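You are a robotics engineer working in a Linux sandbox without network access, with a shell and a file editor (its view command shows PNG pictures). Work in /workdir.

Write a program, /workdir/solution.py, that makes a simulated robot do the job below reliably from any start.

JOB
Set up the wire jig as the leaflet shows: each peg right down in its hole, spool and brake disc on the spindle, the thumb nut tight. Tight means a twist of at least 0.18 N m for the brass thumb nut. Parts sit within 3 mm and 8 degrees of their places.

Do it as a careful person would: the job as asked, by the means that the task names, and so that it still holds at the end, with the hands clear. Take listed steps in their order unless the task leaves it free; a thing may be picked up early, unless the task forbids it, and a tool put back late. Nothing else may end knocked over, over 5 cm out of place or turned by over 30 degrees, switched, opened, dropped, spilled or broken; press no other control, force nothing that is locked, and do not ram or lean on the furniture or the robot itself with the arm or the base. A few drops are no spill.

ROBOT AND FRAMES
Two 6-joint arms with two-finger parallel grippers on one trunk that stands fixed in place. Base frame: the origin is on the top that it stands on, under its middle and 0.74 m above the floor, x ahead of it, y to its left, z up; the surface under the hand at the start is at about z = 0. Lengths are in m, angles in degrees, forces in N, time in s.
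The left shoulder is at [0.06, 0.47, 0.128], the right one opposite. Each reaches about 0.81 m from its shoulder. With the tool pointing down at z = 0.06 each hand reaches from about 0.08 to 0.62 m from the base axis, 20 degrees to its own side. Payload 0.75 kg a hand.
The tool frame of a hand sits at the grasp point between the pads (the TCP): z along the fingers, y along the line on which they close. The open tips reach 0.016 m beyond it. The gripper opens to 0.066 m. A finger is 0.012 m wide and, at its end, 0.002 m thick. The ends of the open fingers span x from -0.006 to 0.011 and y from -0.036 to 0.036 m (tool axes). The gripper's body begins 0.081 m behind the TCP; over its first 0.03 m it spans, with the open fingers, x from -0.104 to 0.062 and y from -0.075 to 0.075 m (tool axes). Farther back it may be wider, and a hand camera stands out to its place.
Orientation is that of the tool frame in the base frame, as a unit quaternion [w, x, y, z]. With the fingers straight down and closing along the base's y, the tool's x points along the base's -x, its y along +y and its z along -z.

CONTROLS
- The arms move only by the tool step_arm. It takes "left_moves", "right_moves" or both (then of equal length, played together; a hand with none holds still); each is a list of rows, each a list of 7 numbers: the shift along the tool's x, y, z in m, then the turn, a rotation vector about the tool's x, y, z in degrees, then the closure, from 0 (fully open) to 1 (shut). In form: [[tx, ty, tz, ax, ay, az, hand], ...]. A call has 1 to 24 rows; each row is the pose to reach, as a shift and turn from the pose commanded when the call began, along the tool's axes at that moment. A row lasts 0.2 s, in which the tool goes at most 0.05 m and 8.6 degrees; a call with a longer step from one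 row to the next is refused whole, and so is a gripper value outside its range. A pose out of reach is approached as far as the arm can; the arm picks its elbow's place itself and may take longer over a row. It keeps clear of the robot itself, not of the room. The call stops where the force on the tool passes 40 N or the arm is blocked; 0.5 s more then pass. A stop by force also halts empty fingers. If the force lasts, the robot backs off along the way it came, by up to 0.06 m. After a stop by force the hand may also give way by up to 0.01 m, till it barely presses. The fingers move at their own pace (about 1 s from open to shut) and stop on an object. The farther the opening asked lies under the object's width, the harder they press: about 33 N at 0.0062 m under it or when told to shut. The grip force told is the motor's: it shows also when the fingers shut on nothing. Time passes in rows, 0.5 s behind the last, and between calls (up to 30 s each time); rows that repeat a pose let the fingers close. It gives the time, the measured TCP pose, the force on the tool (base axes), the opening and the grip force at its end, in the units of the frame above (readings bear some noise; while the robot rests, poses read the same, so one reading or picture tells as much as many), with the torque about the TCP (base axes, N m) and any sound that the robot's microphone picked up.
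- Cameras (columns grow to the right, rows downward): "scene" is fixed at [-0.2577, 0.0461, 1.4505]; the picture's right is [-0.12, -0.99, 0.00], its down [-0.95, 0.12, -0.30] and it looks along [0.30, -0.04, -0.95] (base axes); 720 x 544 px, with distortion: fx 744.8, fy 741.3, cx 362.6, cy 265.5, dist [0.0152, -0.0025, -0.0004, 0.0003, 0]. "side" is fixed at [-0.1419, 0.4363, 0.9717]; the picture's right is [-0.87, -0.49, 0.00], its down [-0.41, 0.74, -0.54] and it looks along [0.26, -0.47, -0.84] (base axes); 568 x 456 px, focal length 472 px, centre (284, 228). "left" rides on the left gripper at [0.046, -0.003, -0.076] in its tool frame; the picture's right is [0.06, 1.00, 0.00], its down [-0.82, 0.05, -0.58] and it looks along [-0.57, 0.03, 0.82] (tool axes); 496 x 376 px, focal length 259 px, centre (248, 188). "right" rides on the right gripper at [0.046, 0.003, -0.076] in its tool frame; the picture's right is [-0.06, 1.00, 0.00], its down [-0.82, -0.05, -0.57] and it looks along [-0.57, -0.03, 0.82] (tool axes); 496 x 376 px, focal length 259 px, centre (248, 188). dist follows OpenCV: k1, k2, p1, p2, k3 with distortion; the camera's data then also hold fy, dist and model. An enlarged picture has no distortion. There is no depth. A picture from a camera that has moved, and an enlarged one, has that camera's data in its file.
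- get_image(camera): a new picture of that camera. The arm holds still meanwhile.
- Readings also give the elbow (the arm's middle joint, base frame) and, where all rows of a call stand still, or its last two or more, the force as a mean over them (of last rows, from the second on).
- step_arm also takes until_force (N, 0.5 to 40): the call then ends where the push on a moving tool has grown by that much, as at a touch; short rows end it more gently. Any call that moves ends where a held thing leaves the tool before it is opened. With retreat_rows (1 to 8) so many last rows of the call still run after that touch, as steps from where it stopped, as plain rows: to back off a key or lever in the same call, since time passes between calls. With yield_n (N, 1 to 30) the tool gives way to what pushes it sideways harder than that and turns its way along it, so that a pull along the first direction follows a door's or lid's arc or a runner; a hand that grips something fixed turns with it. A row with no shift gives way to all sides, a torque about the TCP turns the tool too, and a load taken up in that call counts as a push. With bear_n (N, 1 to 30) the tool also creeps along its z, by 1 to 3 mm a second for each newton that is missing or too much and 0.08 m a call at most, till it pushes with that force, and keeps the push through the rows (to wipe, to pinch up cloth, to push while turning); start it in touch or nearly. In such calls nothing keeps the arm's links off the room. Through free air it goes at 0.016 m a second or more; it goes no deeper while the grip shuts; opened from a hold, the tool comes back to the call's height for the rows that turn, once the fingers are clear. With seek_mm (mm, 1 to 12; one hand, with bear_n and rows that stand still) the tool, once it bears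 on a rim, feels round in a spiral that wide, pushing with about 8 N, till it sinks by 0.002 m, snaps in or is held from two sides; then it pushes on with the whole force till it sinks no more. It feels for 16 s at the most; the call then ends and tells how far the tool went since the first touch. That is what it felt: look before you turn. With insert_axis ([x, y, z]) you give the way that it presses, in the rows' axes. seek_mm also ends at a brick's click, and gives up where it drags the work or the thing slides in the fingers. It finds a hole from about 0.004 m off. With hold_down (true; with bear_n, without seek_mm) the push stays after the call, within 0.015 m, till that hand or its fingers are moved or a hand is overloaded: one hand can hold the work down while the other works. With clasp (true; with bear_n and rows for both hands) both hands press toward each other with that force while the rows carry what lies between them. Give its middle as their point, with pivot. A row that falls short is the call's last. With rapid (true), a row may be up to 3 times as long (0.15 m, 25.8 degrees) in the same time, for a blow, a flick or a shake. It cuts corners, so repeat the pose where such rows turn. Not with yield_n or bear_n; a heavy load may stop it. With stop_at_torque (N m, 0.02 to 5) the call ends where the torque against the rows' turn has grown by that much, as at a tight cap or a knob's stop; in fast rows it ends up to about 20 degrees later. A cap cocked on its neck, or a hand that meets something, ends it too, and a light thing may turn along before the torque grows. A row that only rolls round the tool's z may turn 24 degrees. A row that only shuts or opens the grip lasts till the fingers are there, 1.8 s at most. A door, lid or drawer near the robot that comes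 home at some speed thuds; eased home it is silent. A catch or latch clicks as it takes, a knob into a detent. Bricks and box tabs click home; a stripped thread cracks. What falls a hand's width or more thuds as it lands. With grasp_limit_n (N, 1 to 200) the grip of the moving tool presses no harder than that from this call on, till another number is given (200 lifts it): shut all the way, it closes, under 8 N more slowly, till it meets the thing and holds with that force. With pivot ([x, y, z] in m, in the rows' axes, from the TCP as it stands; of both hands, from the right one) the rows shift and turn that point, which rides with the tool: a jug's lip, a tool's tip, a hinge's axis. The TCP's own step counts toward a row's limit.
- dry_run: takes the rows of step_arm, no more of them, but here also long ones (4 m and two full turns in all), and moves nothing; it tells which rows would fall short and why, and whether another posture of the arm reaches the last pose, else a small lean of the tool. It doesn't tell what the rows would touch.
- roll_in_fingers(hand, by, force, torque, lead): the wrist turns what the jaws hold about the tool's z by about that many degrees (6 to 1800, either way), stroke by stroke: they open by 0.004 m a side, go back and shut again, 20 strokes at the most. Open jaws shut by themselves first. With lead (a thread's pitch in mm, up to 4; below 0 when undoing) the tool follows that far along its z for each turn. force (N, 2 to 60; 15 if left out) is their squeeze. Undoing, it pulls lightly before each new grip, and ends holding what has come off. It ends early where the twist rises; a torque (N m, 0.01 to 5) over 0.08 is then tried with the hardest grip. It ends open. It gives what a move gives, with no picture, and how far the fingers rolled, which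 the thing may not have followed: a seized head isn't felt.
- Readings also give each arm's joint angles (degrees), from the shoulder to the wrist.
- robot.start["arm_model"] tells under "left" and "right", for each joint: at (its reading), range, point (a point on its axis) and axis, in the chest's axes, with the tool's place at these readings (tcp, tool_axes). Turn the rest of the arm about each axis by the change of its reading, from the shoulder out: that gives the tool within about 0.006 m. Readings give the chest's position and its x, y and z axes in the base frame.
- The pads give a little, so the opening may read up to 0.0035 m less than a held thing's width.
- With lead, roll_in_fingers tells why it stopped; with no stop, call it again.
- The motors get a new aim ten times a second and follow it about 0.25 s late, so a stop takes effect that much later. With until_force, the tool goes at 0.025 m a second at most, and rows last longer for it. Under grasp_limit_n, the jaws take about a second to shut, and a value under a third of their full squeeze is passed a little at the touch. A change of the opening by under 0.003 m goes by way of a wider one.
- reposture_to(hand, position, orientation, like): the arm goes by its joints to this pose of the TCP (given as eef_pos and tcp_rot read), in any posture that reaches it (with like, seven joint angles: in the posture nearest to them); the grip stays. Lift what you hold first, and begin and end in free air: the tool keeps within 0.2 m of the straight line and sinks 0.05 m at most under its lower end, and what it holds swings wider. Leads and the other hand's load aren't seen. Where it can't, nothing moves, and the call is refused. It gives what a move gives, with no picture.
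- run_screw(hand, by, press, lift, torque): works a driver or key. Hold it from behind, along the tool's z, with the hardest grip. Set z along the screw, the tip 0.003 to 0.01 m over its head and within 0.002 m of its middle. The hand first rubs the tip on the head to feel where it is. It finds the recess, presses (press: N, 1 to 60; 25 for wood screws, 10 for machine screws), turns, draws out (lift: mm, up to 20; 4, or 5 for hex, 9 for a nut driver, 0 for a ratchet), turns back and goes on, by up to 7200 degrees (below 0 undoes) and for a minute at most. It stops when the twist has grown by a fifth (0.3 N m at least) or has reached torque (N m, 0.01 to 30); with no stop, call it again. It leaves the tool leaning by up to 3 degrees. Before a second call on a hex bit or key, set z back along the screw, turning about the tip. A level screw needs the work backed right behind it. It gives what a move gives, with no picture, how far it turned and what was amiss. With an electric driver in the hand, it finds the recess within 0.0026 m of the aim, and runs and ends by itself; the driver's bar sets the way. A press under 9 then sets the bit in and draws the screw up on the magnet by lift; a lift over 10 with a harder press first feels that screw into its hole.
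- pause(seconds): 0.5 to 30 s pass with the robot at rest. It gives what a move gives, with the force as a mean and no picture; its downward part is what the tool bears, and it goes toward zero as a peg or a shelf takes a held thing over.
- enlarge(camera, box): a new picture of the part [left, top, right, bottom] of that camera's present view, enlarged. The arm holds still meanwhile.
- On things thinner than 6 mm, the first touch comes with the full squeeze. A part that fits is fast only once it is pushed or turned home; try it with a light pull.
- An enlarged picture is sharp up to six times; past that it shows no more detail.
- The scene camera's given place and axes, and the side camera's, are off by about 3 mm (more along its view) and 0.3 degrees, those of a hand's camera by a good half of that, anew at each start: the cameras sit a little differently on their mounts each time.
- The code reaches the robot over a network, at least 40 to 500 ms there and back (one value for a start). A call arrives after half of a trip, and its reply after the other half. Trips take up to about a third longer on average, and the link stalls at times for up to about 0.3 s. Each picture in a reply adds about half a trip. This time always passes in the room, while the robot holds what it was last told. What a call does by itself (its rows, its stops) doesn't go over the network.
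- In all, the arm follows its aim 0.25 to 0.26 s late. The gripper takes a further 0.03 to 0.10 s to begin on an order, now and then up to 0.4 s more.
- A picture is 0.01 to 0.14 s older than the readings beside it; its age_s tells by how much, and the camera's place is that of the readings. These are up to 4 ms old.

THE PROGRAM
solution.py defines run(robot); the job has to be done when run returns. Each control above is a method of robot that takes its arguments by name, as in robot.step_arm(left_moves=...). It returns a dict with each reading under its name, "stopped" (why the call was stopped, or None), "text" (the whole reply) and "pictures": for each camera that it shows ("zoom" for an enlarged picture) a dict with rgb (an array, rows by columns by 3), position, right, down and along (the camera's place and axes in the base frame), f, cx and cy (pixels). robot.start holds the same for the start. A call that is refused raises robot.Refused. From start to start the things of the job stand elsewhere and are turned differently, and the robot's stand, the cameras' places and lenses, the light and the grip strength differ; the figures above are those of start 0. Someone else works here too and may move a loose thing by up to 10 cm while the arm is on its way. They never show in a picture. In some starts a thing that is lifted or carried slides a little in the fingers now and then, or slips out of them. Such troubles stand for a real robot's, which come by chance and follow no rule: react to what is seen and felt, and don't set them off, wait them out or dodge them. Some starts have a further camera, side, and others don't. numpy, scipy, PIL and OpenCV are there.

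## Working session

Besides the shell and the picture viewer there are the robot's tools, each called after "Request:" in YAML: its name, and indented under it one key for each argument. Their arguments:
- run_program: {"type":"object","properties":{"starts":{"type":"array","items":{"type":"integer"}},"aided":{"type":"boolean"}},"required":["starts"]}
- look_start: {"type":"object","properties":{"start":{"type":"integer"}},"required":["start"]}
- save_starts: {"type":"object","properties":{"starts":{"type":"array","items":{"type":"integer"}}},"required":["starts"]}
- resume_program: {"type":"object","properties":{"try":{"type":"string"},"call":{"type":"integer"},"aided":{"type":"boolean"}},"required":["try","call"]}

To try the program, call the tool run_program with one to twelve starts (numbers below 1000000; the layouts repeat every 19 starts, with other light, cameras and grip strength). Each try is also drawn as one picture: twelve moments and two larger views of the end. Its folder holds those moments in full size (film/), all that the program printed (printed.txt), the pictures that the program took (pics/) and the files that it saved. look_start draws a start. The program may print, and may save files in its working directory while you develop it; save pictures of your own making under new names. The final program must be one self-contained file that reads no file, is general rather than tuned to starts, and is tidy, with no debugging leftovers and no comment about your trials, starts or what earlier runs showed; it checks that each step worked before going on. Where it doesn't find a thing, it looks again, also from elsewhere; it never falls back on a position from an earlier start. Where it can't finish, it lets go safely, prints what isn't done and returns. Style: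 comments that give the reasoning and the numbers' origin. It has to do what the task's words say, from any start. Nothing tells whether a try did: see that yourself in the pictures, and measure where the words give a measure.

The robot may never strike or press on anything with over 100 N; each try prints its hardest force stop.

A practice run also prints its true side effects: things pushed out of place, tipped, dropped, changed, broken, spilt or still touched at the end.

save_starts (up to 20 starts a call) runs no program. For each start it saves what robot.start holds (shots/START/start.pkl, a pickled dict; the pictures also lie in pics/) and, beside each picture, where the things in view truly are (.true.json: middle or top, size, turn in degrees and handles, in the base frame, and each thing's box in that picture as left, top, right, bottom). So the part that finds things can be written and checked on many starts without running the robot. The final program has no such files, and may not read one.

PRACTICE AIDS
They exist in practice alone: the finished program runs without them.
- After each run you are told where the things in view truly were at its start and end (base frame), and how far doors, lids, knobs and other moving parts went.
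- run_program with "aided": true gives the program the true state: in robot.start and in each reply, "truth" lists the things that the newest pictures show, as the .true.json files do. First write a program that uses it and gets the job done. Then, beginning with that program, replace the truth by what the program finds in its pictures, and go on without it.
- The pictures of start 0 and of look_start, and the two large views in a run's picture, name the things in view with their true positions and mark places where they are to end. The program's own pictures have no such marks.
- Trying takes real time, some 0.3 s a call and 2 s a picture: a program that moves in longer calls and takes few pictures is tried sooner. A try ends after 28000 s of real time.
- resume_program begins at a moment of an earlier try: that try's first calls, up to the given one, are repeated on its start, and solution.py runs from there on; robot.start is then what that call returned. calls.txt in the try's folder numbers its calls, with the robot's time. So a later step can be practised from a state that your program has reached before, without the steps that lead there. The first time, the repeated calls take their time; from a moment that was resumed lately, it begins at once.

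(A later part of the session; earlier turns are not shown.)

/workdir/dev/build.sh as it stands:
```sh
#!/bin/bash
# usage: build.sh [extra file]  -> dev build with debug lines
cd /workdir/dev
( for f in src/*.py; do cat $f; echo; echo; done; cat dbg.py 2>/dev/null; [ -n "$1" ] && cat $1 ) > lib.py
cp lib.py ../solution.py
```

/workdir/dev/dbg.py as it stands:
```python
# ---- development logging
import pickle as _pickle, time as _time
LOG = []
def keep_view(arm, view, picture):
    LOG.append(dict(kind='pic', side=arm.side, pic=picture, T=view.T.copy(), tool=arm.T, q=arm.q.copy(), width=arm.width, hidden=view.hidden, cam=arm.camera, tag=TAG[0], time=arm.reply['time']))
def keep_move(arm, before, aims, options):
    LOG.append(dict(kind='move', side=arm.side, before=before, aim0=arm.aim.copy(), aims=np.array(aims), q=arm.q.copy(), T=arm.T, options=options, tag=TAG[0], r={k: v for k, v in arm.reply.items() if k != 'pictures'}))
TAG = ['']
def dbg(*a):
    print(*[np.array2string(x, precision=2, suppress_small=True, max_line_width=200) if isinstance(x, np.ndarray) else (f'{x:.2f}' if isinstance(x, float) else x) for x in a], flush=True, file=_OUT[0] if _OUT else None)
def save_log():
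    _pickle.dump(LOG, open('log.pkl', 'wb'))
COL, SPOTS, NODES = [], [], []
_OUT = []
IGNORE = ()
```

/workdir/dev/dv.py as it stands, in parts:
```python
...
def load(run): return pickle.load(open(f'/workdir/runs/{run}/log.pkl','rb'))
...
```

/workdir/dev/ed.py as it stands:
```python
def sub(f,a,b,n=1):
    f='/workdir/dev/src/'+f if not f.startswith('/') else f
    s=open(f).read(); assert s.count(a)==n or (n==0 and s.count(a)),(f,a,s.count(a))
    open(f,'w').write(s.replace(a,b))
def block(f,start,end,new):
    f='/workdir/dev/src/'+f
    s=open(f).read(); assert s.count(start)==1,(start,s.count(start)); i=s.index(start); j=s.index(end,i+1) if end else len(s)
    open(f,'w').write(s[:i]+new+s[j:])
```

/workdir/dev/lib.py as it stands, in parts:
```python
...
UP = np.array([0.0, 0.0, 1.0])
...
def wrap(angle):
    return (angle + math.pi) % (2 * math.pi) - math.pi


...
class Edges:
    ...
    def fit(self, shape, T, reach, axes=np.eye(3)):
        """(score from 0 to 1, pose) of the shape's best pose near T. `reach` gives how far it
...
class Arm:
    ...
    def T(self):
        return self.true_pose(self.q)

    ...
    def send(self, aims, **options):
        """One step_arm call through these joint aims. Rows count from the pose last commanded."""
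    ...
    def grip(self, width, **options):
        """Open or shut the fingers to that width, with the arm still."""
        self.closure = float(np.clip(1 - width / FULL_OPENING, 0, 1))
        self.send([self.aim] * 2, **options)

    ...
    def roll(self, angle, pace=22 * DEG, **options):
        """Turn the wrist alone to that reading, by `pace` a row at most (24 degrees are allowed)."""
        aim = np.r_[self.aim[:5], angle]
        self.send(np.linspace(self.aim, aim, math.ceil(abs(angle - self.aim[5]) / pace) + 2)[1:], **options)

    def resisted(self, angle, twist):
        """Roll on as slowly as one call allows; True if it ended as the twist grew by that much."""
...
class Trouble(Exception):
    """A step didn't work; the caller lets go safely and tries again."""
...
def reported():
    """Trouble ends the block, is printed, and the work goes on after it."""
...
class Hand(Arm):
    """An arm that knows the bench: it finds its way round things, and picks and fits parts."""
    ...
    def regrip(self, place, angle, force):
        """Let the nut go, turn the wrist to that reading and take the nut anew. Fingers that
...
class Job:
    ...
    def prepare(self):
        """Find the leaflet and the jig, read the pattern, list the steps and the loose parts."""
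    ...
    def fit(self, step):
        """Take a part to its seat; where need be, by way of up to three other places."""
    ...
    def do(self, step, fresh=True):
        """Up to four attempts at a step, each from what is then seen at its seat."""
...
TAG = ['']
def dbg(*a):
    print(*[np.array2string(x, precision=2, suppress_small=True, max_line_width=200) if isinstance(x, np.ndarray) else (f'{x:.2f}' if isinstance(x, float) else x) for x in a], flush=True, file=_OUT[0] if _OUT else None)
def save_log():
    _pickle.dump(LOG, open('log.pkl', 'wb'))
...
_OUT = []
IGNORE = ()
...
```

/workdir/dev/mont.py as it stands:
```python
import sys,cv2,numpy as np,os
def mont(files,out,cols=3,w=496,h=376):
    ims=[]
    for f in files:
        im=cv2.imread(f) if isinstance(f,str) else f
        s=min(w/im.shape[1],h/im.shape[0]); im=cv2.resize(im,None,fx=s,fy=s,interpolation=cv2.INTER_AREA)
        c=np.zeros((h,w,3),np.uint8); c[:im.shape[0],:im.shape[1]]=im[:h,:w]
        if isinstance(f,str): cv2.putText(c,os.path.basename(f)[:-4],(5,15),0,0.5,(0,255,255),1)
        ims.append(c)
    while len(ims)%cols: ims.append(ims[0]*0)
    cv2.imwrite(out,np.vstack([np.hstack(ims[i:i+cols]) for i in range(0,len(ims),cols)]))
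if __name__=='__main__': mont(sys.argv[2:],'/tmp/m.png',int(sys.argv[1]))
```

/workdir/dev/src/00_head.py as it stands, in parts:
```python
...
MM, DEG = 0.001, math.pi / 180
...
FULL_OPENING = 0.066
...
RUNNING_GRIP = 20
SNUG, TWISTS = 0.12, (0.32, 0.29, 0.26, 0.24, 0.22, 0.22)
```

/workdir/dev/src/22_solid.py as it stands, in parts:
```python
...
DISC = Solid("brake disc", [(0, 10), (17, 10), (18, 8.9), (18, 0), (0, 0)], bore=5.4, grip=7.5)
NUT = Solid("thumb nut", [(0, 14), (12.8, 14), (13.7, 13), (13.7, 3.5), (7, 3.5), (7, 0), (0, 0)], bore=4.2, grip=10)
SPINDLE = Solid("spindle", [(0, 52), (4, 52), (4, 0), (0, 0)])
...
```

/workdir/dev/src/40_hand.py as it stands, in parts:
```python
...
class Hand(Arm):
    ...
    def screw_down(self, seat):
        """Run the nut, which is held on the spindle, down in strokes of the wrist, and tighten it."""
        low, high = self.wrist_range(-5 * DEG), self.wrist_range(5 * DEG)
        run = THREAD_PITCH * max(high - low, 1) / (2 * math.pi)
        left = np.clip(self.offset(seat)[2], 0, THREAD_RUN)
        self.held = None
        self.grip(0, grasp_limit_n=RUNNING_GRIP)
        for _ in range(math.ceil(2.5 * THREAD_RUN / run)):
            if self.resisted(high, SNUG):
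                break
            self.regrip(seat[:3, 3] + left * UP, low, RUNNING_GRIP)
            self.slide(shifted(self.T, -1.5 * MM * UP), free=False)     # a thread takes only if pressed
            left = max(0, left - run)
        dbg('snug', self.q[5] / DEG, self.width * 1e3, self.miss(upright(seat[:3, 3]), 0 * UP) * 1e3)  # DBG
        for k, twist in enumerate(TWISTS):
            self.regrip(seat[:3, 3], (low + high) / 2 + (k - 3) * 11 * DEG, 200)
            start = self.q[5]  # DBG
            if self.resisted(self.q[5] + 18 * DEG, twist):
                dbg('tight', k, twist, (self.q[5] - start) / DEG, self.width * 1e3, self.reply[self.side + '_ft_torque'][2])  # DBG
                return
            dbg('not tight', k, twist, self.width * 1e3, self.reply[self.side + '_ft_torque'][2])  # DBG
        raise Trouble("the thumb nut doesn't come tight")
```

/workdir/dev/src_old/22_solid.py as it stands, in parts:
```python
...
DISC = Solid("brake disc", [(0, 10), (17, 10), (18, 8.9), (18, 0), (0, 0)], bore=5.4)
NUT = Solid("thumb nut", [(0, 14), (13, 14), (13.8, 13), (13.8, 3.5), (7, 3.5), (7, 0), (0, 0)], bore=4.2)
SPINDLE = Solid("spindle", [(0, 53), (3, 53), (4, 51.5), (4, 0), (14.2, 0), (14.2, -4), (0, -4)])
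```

```bash
cd /workdir/dev; for s in 205 54; do echo "## $s"; grep "^X\|TROUBLE" ../runs/021_start$s/dbg.txt | cut -c1-110; done
```

```text
## 205
X res 0.12 False rolled 154.50 yaw 77.00 -78.00 tz 0.12 w 26.20 g 22.00 
X res 0.12 False rolled 313.91 yaw -78.00 -32.00 tz 0.11 w 26.90 g 22.10 
X res 0.12 False rolled 313.53 yaw -32.00 14.00 tz 0.13 w 26.20 g 21.90 
X res 0.12 False rolled 313.41 yaw 14.00 69.00 tz 0.11 w 26.20 g 22.30 
X res 0.12 False rolled 313.94 yaw 69.00 115.00 tz 0.12 w 26.90 g 22.70 
X res 0.12 False rolled 313.44 yaw 115.00 161.00 tz 0.14 w 26.20 g 22.10 
X res 0.12 False rolled 313.88 yaw 161.00 -152.00 tz 0.13 w 26.90 g 22.40 
X res 0.12 True rolled 146.12 yaw -153.00 66.00 tz -0.02 w 26.60 g 21.60 
X res 0.32 False rolled 17.00 yaw 66.00 65.00 tz 0.22 w 26.20 g 21.70 
X res 0.29 False rolled 16.99 yaw 65.00 64.00 tz 0.21 w 26.90 g 21.90 
X res 0.26 False rolled 16.90 yaw 64.00 62.00 tz 0.20 w 26.20 g 22.10 
X res 0.24 False rolled 17.39 yaw 62.00 62.00 tz 0.22 w 26.20 g 21.90 
X res 0.22 True rolled 6.37 yaw 62.00 61.00 tz 0.06 w 26.20 g 21.70 
X END 61.00
X loosened 62.00 tz -0.16
X cal 62.00 0.17 1.23 26.90
X cal 62.00 0.16 3.38 26.90
X cal 62.00 0.12 5.10 26.90
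X cal 63.00 0.04 7.35 26.60
X cal 63.00 0.10 9.49 26.20
X cal 63.00 0.14 11.09 26.20
X cal 62.00 0.18 13.18 26.20
X cal 62.00 0.20 14.80 26.20
X cal 62.00 0.20 17.36 26.20
X cal 61.00 0.21 19.18 26.60
X cal 61.00 0.22 21.31 26.60
X cal 60.00 0.21 23.25 26.60
X cal 60.00 0.23 25.29 26.90
X cal 60.00 0.21 27.37 26.90
X cal 60.00 0.27 29.20 26.90
X cal 60.00 0.09 31.18 26.90
X loosened 60.00 tz -0.15
X res 0.12 True rolled 64.87 yaw 61.00 61.00 tz -0.06 w 0.00 g 17.50 
X res 0.32 False rolled 17.54 yaw 61.00 61.00 tz -0.01 w 26.20 g 21.90 
X res 0.29 False rolled 16.95 yaw 61.00 60.00 tz 0.25 w 26.60 g 22.00 
X res 0.26 False rolled 17.37 yaw 60.00 58.00 tz 0.16 w 26.60 g 21.80 
X res 0.24 False rolled 17.01 yaw 58.00 58.00 tz 0.13 w 26.20 g 21.70 
X res 0.22 True rolled 11.99 yaw 58.00 58.00 tz 0.07 w 26.20 g 22.70 
X END 58.00
X loosened 59.00 tz -0.18
X res 0.12 True rolled 2.85 yaw 59.00 59.00 tz 0.01 w 26.60 g 21.20 
X res 0.32 False rolled 17.26 yaw 59.00 59.00 tz 0.10 w 26.20 g 21.60 
X res 0.29 False rolled 17.27 yaw 59.00 58.00 tz 0.26 w 26.60 g 22.00 
X res 0.26 False rolled 17.34 yaw 58.00 57.00 tz 0.21 w 26.60 g 22.30 
X res 0.24 False rolled 17.70 yaw 57.00 57.00 tz 0.15 w 26.60 g 22.20 
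X res 0.22 True rolled 11.22 yaw 57.00 57.00 tz 0.06 w 26.60 g 22.00 
X END 57.00
X loosened 58.00 tz -0.17
X res 0.12 True rolled 15.12 yaw 58.00 58.00 tz -0.11 w 26.20 g 21.90 
X res 0.32 False rolled 17.33 yaw 58.00 58.00 tz 0.06 w 26.60 g 21.90 
X res 0.29 False rolled 17.46 yaw 58.00 58.00 tz 0.22 w 26.60 g 22.10 
X res 0.26 False rolled 17.62 yaw 58.00 57.00 tz 0.11 w 26.90 g 22.30 
X res 0.24 False rolled 17.22 yaw 57.00 57.00 tz 0.23 w 26.20 g 22.20 
X res 0.22 True rolled 11.14 yaw 57.00 57.00 tz 0.01 w 26.60 g 22.50 
X END 57.00
## 54
X res 0.12 False rolled 164.20 yaw -152.00 45.00 tz 0.10 w 26.50 g 22.80 
X res 0.12 False rolled 314.98 yaw 45.00 91.00 tz 0.07 w 27.30 g 17.40 
X res 0.12 False rolled 313.66 yaw 91.00 137.00 tz 0.13 w 26.50 g 18.30 
X res 0.12 False rolled 314.04 yaw 136.00 -175.00 tz 0.09 w 27.10 g 17.00 
X res 0.12 False rolled 312.65 yaw -176.00 -132.00 tz 0.06 w 26.50 g 16.60 
X res 0.12 False rolled 313.81 yaw -133.00 -86.00 tz 0.07 w 27.10 g 17.50 
X res 0.12 False rolled 313.31 yaw -86.00 -42.00 tz 0.08 w 26.70 g 17.30 
X res 0.12 True rolled 139.36 yaw -42.00 -166.00 tz -0.01 w 26.70 g 16.60 
X res 0.32 False rolled 17.23 yaw -166.00 -169.00 tz 0.19 w 26.50 g 23.20 
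X res 0.29 False rolled 17.43 yaw -169.00 -172.00 tz 0.20 w 26.90 g 22.60 
X res 0.26 False rolled 17.09 yaw -172.00 -173.00 tz 0.16 w 26.90 g 23.30 
X res 0.24 False rolled 16.73 yaw -173.00 -173.00 tz 0.26 w 26.50 g 22.60 
X res 0.22 True rolled 6.71 yaw -173.00 -174.00 tz 0.00 w 26.50 g 22.90 
X END -174.00
X loosened -173.00 tz -0.22
X cal -172.00 0.22 0.70 27.10
X cal -172.00 0.24 2.84 27.10
X cal -172.00 0.13 4.66 26.90
X cal -172.00 0.07 6.81 26.70
X cal -172.00 0.09 8.96 26.50
X cal -172.00 0.15 10.74 26.50
X cal -172.00 0.11 12.81 26.20
X cal -172.00 0.23 14.65 26.20
X cal -172.00 0.24 16.42 26.20
X cal -173.00 0.26 18.62 26.20
X cal -173.00 0.23 20.76 26.50
X cal -173.00 0.23 22.68 26.50
X cal -173.00 0.25 24.39 26.50
X cal -174.00 0.27 26.32 26.70
X cal -174.00 0.21 28.53 26.70
X cal -174.00 0.20 30.42 26.90
X loosened -173.00 tz -0.19
X res 0.12 True rolled 19.57 yaw -173.00 -173.00 tz -0.05 w 26.50 g 23.50 
X res 0.32 False rolled 17.34 yaw -173.00 -173.00 tz 0.07 w 26.70 g 22.90 
X res 0.29 False rolled 16.89 yaw -173.00 -174.00 tz 0.21 w 26.50 g 22.90 
X res 0.26 False rolled 17.14 yaw -174.00 -176.00 tz 0.20 w 26.70 g 22.50 
X res 0.24 False rolled 17.27 yaw -176.00 -176.00 tz 0.04 w 26.50 g 23.10 
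X res 0.22 True rolled 14.67 yaw -176.00 -176.00 tz 0.06 w 26.50 g 22.60 
X END -176.00
X loosened -175.00 tz -0.23
X res 0.12 True rolled 5.03 yaw -175.00 -175.00 tz -0.07 w 26.20 g 23.10 
X res 0.32 False rolled 17.17 yaw -175.00 -175.00 tz 0.14 w 26.90 g 22.60 
X res 0.29 False rolled 17.01 yaw -175.00 -176.00 tz 0.23 w 26.50 g 23.40 
X res 0.26 False rolled 17.07 yaw -176.00 -177.00 tz 0.23 w 26.90 g 22.80 
X res 0.24 False rolled 17.03 yaw -177.00 -178.00 tz 0.00 w 26.50 g 23.00 
X res 0.22 True rolled 14.28 yaw -177.00 -177.00 tz 0.06 w 26.50 g 23.10 
X END -177.00
X loosened -177.00 tz -0.21
X res 0.12 True rolled 18.75 yaw -176.00 -176.00 tz -0.05 w 26.50 g 23.40 
X res 0.32 False rolled 17.15 yaw -176.00 -177.00 tz 0.09 w 26.70 g 22.90 
X res 0.29 False rolled 16.69 yaw -176.00 -177.00 tz 0.28 w 26.50 g 22.90 
X res 0.26 False rolled 17.37 yaw -177.00 -179.00 tz 0.18 w 26.70 g 22.80 
X res 0.24 False rolled 17.51 yaw -179.00 -179.00 tz 0.10 w 26.50 g 23.10 
X res 0.22 True rolled 13.56 yaw -179.00 -179.00 tz 0.01 w 26.50 g 22.70 
X END -179.00
```

```bash
cd /workdir/dev
for s in 193 194; do echo "## $s"; grep "^X\|TROUBLE" ../runs/021_start$s/dbg.txt | cut -c1-100 | awk 'NR>5' | head -48; done; python3 - <<'E'
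from dv import *
L=[e for e in load('021_start205') if e['kind']=='pic']
k=[i for i,e in enumerate(L) if e.get('part')=='thumb nut']
print(k)
ims=[cv2.resize(np.asarray(L[i]['pic']['rgb']),None,fx=1,fy=1) for i in k[:4]]
mont(ims,'/tmp/m.png',2)
E
```

```text
## 193
X res 0.12 False rolled 313.14 yaw -24.00 27.00 tz 0.13 w 26.70 g 16.90 
X res 0.12 False rolled 313.23 yaw 27.00 74.00 tz 0.15 w 27.20 g 18.10 
X res 0.12 True rolled 138.49 yaw 74.00 -57.00 tz -0.13 w 26.70 g 18.60 
X res 0.32 False rolled 16.19 yaw -57.00 -59.00 tz 0.29 w 26.50 g 26.00 
X res 0.29 False rolled 16.51 yaw -60.00 -62.00 tz 0.25 w 26.90 g 25.90 
X res 0.26 False rolled 17.54 yaw -63.00 -63.00 tz 0.08 w 26.50 g 26.00 
X res 0.24 True rolled 13.50 yaw -63.00 -63.00 tz -0.08 w 26.30 g 26.10 
X END -63.00
X loosened -46.00 tz -0.15
X cal -47.00 0.22 0.47 26.50
X cal -49.00 0.17 2.80 26.50
X cal -51.00 0.21 4.63 26.50
X cal -53.00 0.20 6.70 26.50
X cal -55.00 0.23 8.22 26.50
X cal -57.00 0.25 10.38 26.50
X cal -58.00 0.25 12.57 26.50
X cal -59.00 0.26 14.72 26.50
X cal -60.00 0.24 16.75 26.60
X cal -60.00 0.27 18.97 26.70
X cal -61.00 0.24 20.97 26.70
X cal -61.00 0.26 22.90 26.70
X cal -62.00 0.31 24.33 26.70
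X cal -62.00 0.25 26.60 26.70
X cal -62.00 0.19 28.36 26.50
X cal -63.00 0.28 30.44 26.50
X loosened -45.00 tz -0.14
X res 0.12 True rolled 12.31 yaw -44.00 -56.00 tz -0.13 w 26.70 g 25.90 
X res 0.32 False rolled 16.23 yaw -56.00 -57.00 tz 0.27 w 26.30 g 24.90 
X res 0.29 False rolled 16.44 yaw -57.00 -60.00 tz 0.26 w 26.70 g 26.00 
X res 0.26 True rolled 12.79 yaw -60.00 -61.00 tz -0.04 w 26.50 g 26.40 
X END -61.00
X loosened -44.00 tz -0.18
X res 0.12 True rolled 16.96 yaw -43.00 -55.00 tz -0.13 w 26.20 g 26.10 
X res 0.32 False rolled 16.92 yaw -55.00 -58.00 tz 0.25 w 26.50 g 25.50 
X res 0.29 True rolled 12.07 yaw -58.00 -60.00 tz -0.07 w 26.70 g 26.10 
X END -60.00
X loosened -43.00 tz -0.19
X res 0.12 True rolled 10.43 yaw -43.00 -47.00 tz -0.11 w 27.00 g 26.00 
X res 0.32 True rolled 16.40 yaw -46.00 -60.00 tz -0.04 w 26.50 g 25.90 
X END -60.00
## 194
X res 0.12 False rolled 313.82 yaw -51.00 -5.00 tz 0.13 w 27.00 g 20.20 
X res 0.12 False rolled 313.89 yaw -5.00 39.00 tz 0.10 w 26.40 g 18.40 
X res 0.12 True rolled 146.84 yaw 39.00 -97.00 tz -0.12 w 26.40 g 17.90 
X res 0.32 False rolled 16.50 yaw -96.00 -105.00 tz 0.20 w 27.00 g 33.10 
X res 0.29 True rolled 1.70 yaw -105.00 -106.00 tz -0.06 w 26.70 g 32.90 
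X END -106.00
X loosened -77.00 tz -0.11
X cal -78.00 0.14 0.68 26.10
X cal -80.00 0.13 2.76 26.10
X cal -82.00 0.12 4.78 26.10
X cal -84.00 0.13 6.56 26.10
X cal -86.00 0.13 8.74 26.10
X cal -88.00 0.13 10.87 26.10
X cal -90.00 0.09 12.74 26.10
X cal -92.00 0.15 14.65 26.10
X cal -93.00 0.14 16.66 26.10
X cal -95.00 0.20 18.71 26.10
X cal -98.00 0.17 20.86 26.10
X cal -99.00 0.18 22.39 26.10
X cal -100.00 0.23 24.38 26.10
X cal -102.00 0.19 26.72 26.10
X cal -103.00 0.24 28.31 26.10
X cal -104.00 0.20 30.46 26.10
X loosened -74.00 tz -0.10
X res 0.12 True rolled 26.17 yaw -75.00 -103.00 tz -0.12 w 26.40 g 20.70 
X res 0.32 True rolled 9.02 yaw -102.00 -105.00 tz -0.01 w 26.10 g 33.00 
X END -105.00
X loosened -77.00 tz -0.12
X res 0.12 True rolled 31.50 yaw -77.00 -97.00 tz -0.10 w 26.40 g 18.40 
X res 0.32 False rolled 16.88 yaw -97.00 -106.00 tz 0.21 w 27.00 g 33.30 
X res 0.29 True rolled 1.44 yaw -106.00 -106.00 tz -0.05 w 26.70 g 32.80 
X END -106.00
X loosened -78.00 tz -0.13
X res 0.12 True rolled 20.79 yaw -78.00 -100.00 tz -0.05 w 26.70 g 19.70 
X res 0.32 False rolled 17.52 yaw -100.00 -106.00 tz 0.18 w 27.00 g 33.10 
X res 0.29 False rolled 17.37 yaw -106.00 -106.00 tz 0.20 w 26.10 g 32.60 
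X res 0.26 True rolled 11.30 yaw -106.00 -107.00 tz -0.05 w 26.10 g 32.90 
X END -107.00
[20, 21, 23, 24]
```

View /tmp/m.png

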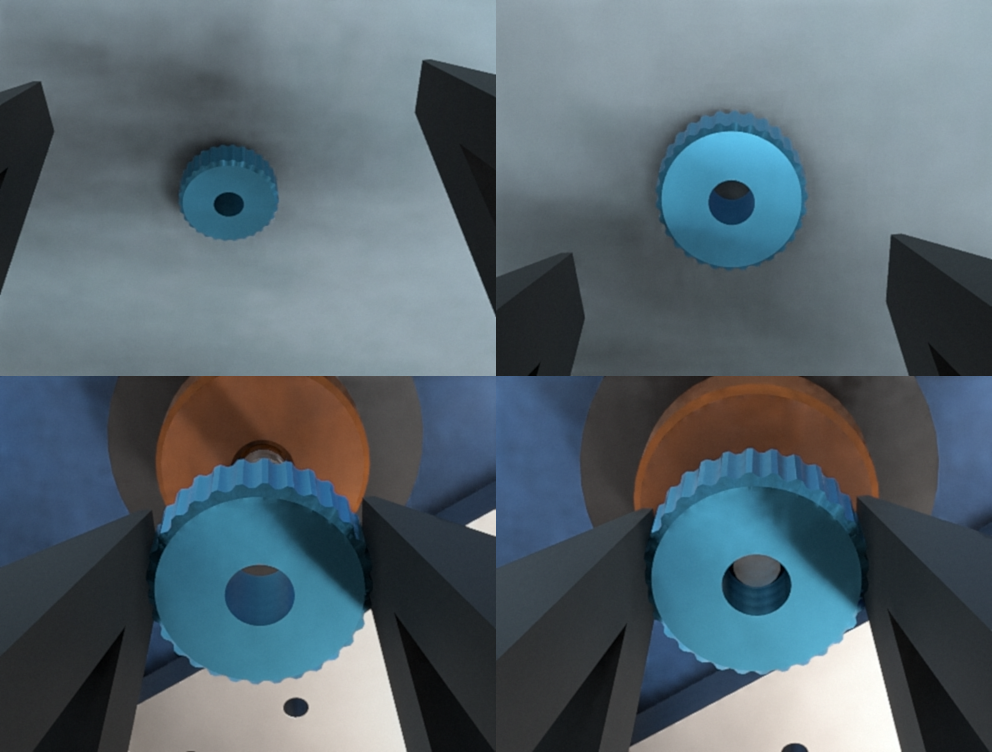

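```bash
cd /workdir/dev
cat > x_nut2.py <<'E'
def run(robot):
  _OUT.append(open('dbg.txt','w'))
  try:
    job = Job(robot); job.prepare(); job.steps = job.steps[-3:]
    job.do(job.steps[0]); job.do(job.steps[1])
    def yaw(h):
        g=robot.get_image(camera=h.side); t=g['truth']; t=t['things'] if isinstance(t,dict) else t
        n=[x for x in t if 'nut' in x['name']]
        return float(n[0]['yaw']) if n else float('nan')
    old=Hand.screw_down
    def sd(h,seat):
        old(h,seat); dbg('X END',yaw(h)); p=seat[:3,3]; g=lambda: float(h.reply[h.side+'_finger_force'])
        def loosen(a):
            y=yaw(h)
            for k in range(4):
                h.regrip(p-3*MM*UP,(20+8*k)*DEG,200); h.roll(h.aim[5]-a*DEG,2*DEG); y1=yaw(h)
                if wrap((y1-y)*DEG)>12*DEG: break
            dbg('X loosened',y,y1)
        for k in range(3):
            loosen(30); h.regrip(p-3*MM*UP*(k>0),(-40+37*k)*DEG,200); ys=[]
            for j in range(30):
                h.send([np.r_[h.aim[:5],h.aim[5]+1.5*DEG]]); t=float(h.reply[h.side+'_ft_torque'][2]); ys.append(yaw(h))
                dbg('X cal',k,ys[-1],t,h.q[5]/DEG,h.width*1e3)
                if j>8 and ys[-1]==ys[-4] or t>.55: break
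        for k in range(4):
            deep=3*MM*UP*(k%2)
            loosen(30); h.regrip(p-deep,-150*DEG,21); h.resisted(150*DEG,SNUG); dbg('X snug',k,g(),yaw(h))
            for j,tw in enumerate((.26,.24,.22,.26,.24,.22)):
                h.regrip(p-deep,(j*11+7*k-30)*DEG,21); g0=g(); r=h.resisted(h.q[5]+18*DEG,tw); dbg('X weak',k,g0,tw,r,yaw(h))
    Hand.screw_down=sd
    with reported(): job.fit(job.steps[2])
  finally: save_log()
E
./build.sh x_nut2.py
```

```text
(no output)
```

Request:
run_program:
  starts: [194,198,38]
  aided: true

```text
start 194: the program ran to its end; ended at 1004 s after 682 calls; force stops 0; side effects: none; picture: runs/022_start194/film.png
truly, at the start (base frame, m): large black peg middle [0.204, 0.292, 0.025], turned -121.0 degrees; large black peg middle [0.196, 0.181, 0.025], turned -121.0 degrees; medium red peg middle [0.135, 0.274, 0.025], turned -121.0 degrees; medium red peg middle [0.247, 0.267, 0.025], turned -121.0 degrees; medium red peg middle [0.153, 0.206, 0.025], turned -121.0 degrees; small white peg middle [0.161, 0.317, 0.025], turned -121.0 degrees; small white peg middle [0.221, 0.224, 0.025], turned -121.0 degrees; small white peg middle [0.11, 0.231, 0.025], turned -121.0 degrees; small white peg middle [0.178, 0.249, 0.025], turned -121.0 degrees; jig wire spool middle [0.254, -0.267, 0.013], turned -134.0 degrees; brake disc middle [0.373, -0.217, 0.005], turned 152.0 degrees; brass thumb nut middle [0.451, -0.396, 0.007], turned -131.0 degrees; leaflet middle [0.534, -0.067, 0.133], turned -91.0 degrees; peg block middle [0.178, 0.249, 0.011], turned -121.0 degrees
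truly, at the end (base frame, m): large black peg middle [0.204, 0.292, 0.025], turned -121.0 degrees; large black peg middle [0.196, 0.181, 0.025], turned -121.0 degrees; medium red peg middle [0.135, 0.274, 0.025], turned -121.0 degrees; medium red peg middle [0.247, 0.267, 0.025], turned -121.0 degrees; medium red peg middle [0.153, 0.206, 0.025], turned -121.0 degrees; small white peg middle [0.161, 0.317, 0.025], turned -121.0 degrees; small white peg middle [0.221, 0.224, 0.025], turned -121.0 degrees; small white peg middle [0.11, 0.231, 0.025], turned -121.0 degrees; small white peg middle [0.178, 0.249, 0.025], turned -121.0 degrees; jig wire spool middle [0.275, -0.143, 0.031], turned -98.0 degrees; brake disc middle [0.275, -0.143, 0.049], turned 165.0 degrees; brass thumb nut middle [0.275, -0.143, 0.061], turned -104.0 degrees; leaflet middle [0.534, -0.067, 0.133], turned -91.0 degrees; peg block middle [0.178, 0.249, 0.011], turned -121.0 degrees
Trouble: the spool is no longer where it was.

start 198: the program ran to its end; ended at 132 s after 95 calls; force stops 0; side effects: none; picture: runs/022_start198/film.png
truly, at the start (base frame, m): large black peg middle [0.308, 0.343, 0.025], turned -118.0 degrees; large black peg middle [0.306, 0.231, 0.025], turned -118.0 degrees; medium red peg middle [0.241, 0.322, 0.025], turned -118.0 degrees; medium red peg middle [0.353, 0.319, 0.025], turned -118.0 degrees; medium red peg middle [0.262, 0.254, 0.025], turned -118.0 degrees; small white peg middle [0.264, 0.366, 0.025], turned -118.0 degrees; small white peg middle [0.329, 0.275, 0.025], turned -118.0 degrees; small white peg middle [0.217, 0.278, 0.025], turned -118.0 degrees; small white peg middle [0.285, 0.299, 0.025], turned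 -118.0 degrees; jig wire spool middle [0.345, -0.213, 0.013], turned -112.0 degrees; brake disc middle [0.439, -0.269, 0.005], turned -95.0 degrees; brass thumb nut middle [0.431, -0.332, 0.007], turned 69.0 degrees; brass wire spool middle [0.63, -0.495, 0.013], turned -90.0 degrees; copper wire spool middle [0.66, -0.415, 0.013], turned -90.0 degrees; peg block middle [0.285, 0.299, 0.011], turned -118.0 degrees; black earring card middle [0.321, -0.843, 0.039], turned -90.0 degrees
truly, at the end (base frame, m): large black peg middle [0.308, 0.343, 0.025], turned -118.0 degrees; large black peg middle [0.306, 0.231, 0.025], turned -118.0 degrees; medium red peg middle [0.241, 0.322, 0.025], turned -118.0 degrees; medium red peg middle [0.353, 0.319, 0.025], turned -118.0 degrees; medium red peg middle [0.262, 0.254, 0.025], turned -118.0 degrees; small white peg middle [0.264, 0.366, 0.025], turned -118.0 degrees; small white peg middle [0.329, 0.275, 0.025], turned -118.0 degrees; small white peg middle [0.217, 0.278, 0.025], turned -118.0 degrees; small white peg middle [0.285, 0.299, 0.025], turned -118.0 degrees; jig wire spool middle [0.325, -0.093, 0.031], turned -97.0 degrees; brake disc middle [0.325, -0.093, 0.049], turned -79.0 degrees; brass thumb nut middle [0.415, -0.382, 0.007], turned 73.0 degrees; copper wire spool middle [0.66, -0.415, 0.013], turned -90.0 degrees; brass wire spool middle [0.63, -0.495, 0.013], turned -90.0 degrees; peg block middle [0.285, 0.299, 0.011], turned -118.0 degrees; leaflet middle [0.603, -0.017, 0.133], turned -95.0 degrees
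Trouble: the fingers didn't shut on the thumb nut.

start 38: the program ran to its end; ended at 940 s after 696 calls; force stops 0; side effects: none; picture: runs/022_start38/film.png
truly, at the start (base frame, m): large black peg middle [0.145, 0.293, 0.025], turned -115.0 degrees; large black peg middle [0.149, 0.181, 0.025], turned -115.0 degrees; medium red peg middle [0.078, 0.268, 0.025], turned -115.0 degrees; medium red peg middle [0.19, 0.272, 0.025], turned -115.0 degrees; medium red peg middle [0.103, 0.202, 0.025], turned -115.0 degrees; small white peg middle [0.099, 0.314, 0.025], turned -115.0 degrees; small white peg middle [0.169, 0.227, 0.025], turned -115.0 degrees; small white peg middle [0.058, 0.223, 0.025], turned -115.0 degrees; small white peg middle [0.124, 0.248, 0.025], turned -115.0 degrees; jig wire spool middle [0.017, -0.218, 0.013], turned -88.0 degrees; brake disc middle [0.195, -0.263, 0.005], turned 74.0 degrees; brass thumb nut middle [0.122, -0.251, 0.007], turned 94.0 degrees; brass wire spool middle [0.48, -0.545, 0.013], turned -90.0 degrees; copper wire spool middle [0.51, -0.465, 0.013], turned -90.0 degrees; peg block middle [0.124, 0.248, 0.011], turned -115.0 degrees
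truly, at the end (base frame, m): large black peg middle [0.145, 0.293, 0.025], turned -115.0 degrees; large black peg middle [0.149, 0.181, 0.025], turned -115.0 degrees; medium red peg middle [0.078, 0.268, 0.025], turned -115.0 degrees; medium red peg middle [0.19, 0.272, 0.025], turned -115.0 degrees; medium red peg middle [0.103, 0.202, 0.025], turned -115.0 degrees; small white peg middle [0.099, 0.314, 0.025], turned -115.0 degrees; small white peg middle [0.169, 0.227, 0.025], turned -115.0 degrees; small white peg middle [0.058, 0.223, 0.025], turned -115.0 degrees; small white peg middle [0.124, 0.248, 0.025], turned -115.0 degrees; jig wire spool middle [0.175, -0.143, 0.031], turned -119.0 degrees; brake disc middle [0.175, -0.143, 0.049], turned 89.0 degrees; brass thumb nut middle [0.175, -0.143, 0.061], turned 74.0 degrees; leaflet middle [0.463, -0.013, 0.133], turned -89.0 degrees; peg block middle [0.124, 0.248, 0.011], turned -115.0 degrees
```

```bash
cd /workdir/dev; cat > nutplot.py <<'E'
import sys,glob,numpy as np
for d in sorted(glob.glob('/workdir/runs/'+sys.argv[1])):
    print('##',d[-12:]); C={}; line=''
    for l in open(d+'/dbg.txt'):
        w=l.split()
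        if l.startswith('X cal'): C.setdefault(w[2],[]).append((float(w[3]),float(w[4])))
        elif l.startswith('X weak'): line+=f" | g{float(w[3]):.0f} {w[4]}{w[5][0]} {float(w[6]):.0f}"
        elif l.startswith('X snug'): line+=f"\nsnug{w[2]} g{float(w[3]):.0f} {float(w[4]):.0f}"
        elif l.startswith(('X END','TROUBLE','tight')): print(l.strip()[:100])
    for k,v in C.items(): print('cal',k,' '.join(f"{y:.0f}:{t*100:.0f}" for y,t in v))
    print(line)
E
python3 nutplot.py '022*'
```

```text
## 022_start194
TROUBLE the spool is no longer where it was
tight 0 0.32 3.08 26.10 -0.13
X END -104.00
cal 0 -76:13 -77:11 -78:12 -80:9 -81:12 -82:18 -84:17 -84:16 -84:14 -84:14
cal 1 -55:14 -57:9 -59:18 -60:7 -62:11 -64:12 -65:14 -66:14 -68:11 -69:15 -71:12 -72:20 -74:11 -75:16 -76:10 -78:8 -80:13 -81:19 -82:15 -83:19 -85:13 -86:20 -87:25 -89:13 -90:25 -90:15 -91:27 -91:8 -91:20 -91:25
cal 2 -68:6 -70:7 -71:8 -72:8 -73:19 -75:10 -76:15 -78:8 -80:16 -81:12 -82:19 -84:16 -85:15 -87:17 -88:27 -90:17 -91:27 -92:32 -94:25 -95:29 -96:37 -97:25 -97:35 -98:27 -98:20 -98:25 -98:21

snug0 g18 -97 | g20 0.26F -97 | g19 0.24F -101 | g19 0.22T -102 | g19 0.26F -102 | g19 0.24F -103 | g19 0.22T -104
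snug1 g20 -101 | g20 0.26F -101 | g19 0.24T -102 | g20 0.22T -104 | g19 0.26F -104 | g19 0.24T -104 | g19 0.22F -105
snug2 g19 -101 | g20 0.26F -102 | g19 0.24T -103 | g18 0.22F -103 | g19 0.26F -104 | g19 0.24F -106 | g19 0.22F -106
snug3 g19 -99 | g19 0.26T -101 | g19 0.24F -102 | g19 0.22T -102 | g19 0.26T -103 | g20 0.24F -103 | g18 0.22T -104
## 022_start198
TROUBLE the fingers didn't shut on the thumb nut

## /022_start38
tight 1 0.29 5.91 26.10 -0.08
X END 75.00
cal 0 98:16 97:22 95:22 94:29 92:17 91:27 90:30 88:25 87:29 85:27 84:39 82:36 81:34 79:41 78:42 77:52 75:47 75:53 73:59
cal 1 97:26 96:26 94:26 93:27 91:25 90:33 88:31 87:36 85:35 84:41 82:42 81:41 80:40 78:45 77:49 75:48 74:55 73:52 72:58
cal 2 95:21 93:28 92:26 90:31 89:31 87:36 86:24 85:37 83:33 82:43 80:40 79:36 77:53 76:50 75:54 75:54 74:45 74:38 74:46 74:44

snug0 g18 79 | g19 0.26F 78 | g19 0.24T 77 | g20 0.22F 77 | g19 0.26F 75 | g19 0.24T 74 | g20 0.22F 74
snug1 g17 83 | g18 0.26F 77 | g19 0.24F 75 | g19 0.22T 74 | g20 0.26F 72 | g19 0.24F 71 | g19 0.22T 70
snug2 g17 80 | g19 0.26F 76 | g19 0.24F 76 | g19 0.22T 74 | g19 0.26F 73 | g19 0.24F 73 | g19 0.22T 72
snug3 g17 80 | g19 0.26F 80 | g19 0.24T 79 | g19 0.22T 76 | g19 0.26F 75 | g19 0.24T 74 | g19 0.22T 74
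```

```bash
cd /workdir/dev
python3 - <<'E'
from ed import *
sub('00_head.py','(0.32, 0.29, 0.26, 0.24, 0.22, 0.22)','(0.26, 0.26, 0.24, 0.24, 0.22, 0.22, 0.2, 0.2)')
sub('22_solid.py','bore=4.2, grip=10)','bore=4.2)')
sub('40_hand.py','(k - 3) * 11 * DEG','(k - 5) * 11 * DEG')
E
cat > x_drop.py <<'E'
_run = run
def run(robot):
  _OUT.append(open('dbg.txt','w'))
  dice=np.random.default_rng(int(abs(robot.start['left_eef_pos'][0])*1e4)+SEED)
  chosen=set(dice.choice(9,2,replace=False).tolist())|{int(dice.integers(9,12))}
  dbg('drops',sorted(chosen)); old=Hand.follow
  def follow(h,path,free=True):
    n=len(h.bench.fitted)
    if h.held is not None and n in chosen and TAG[0]=='thread' and len(path)>3:
        chosen.discard(n); k=int(dice.integers(1,len(path)-1)); old(h,path[:k],free)
        h.closure=max(0,1-(h.width+.008)/FULL_OPENING); old(h,path[k:k+3],free); h.grip(0)
        dbg('DROP',h.held.kind.name,h.T[:3,3]*1e3); raise Trouble('dropped (test)')
    old(h,path,free)
  Hand.follow=follow
  try: _run(robot)
  finally: save_log()
SEED=0
E
./build.sh x_drop.py; cat > res.py <<'E'
E
```

```text
(no output)
```

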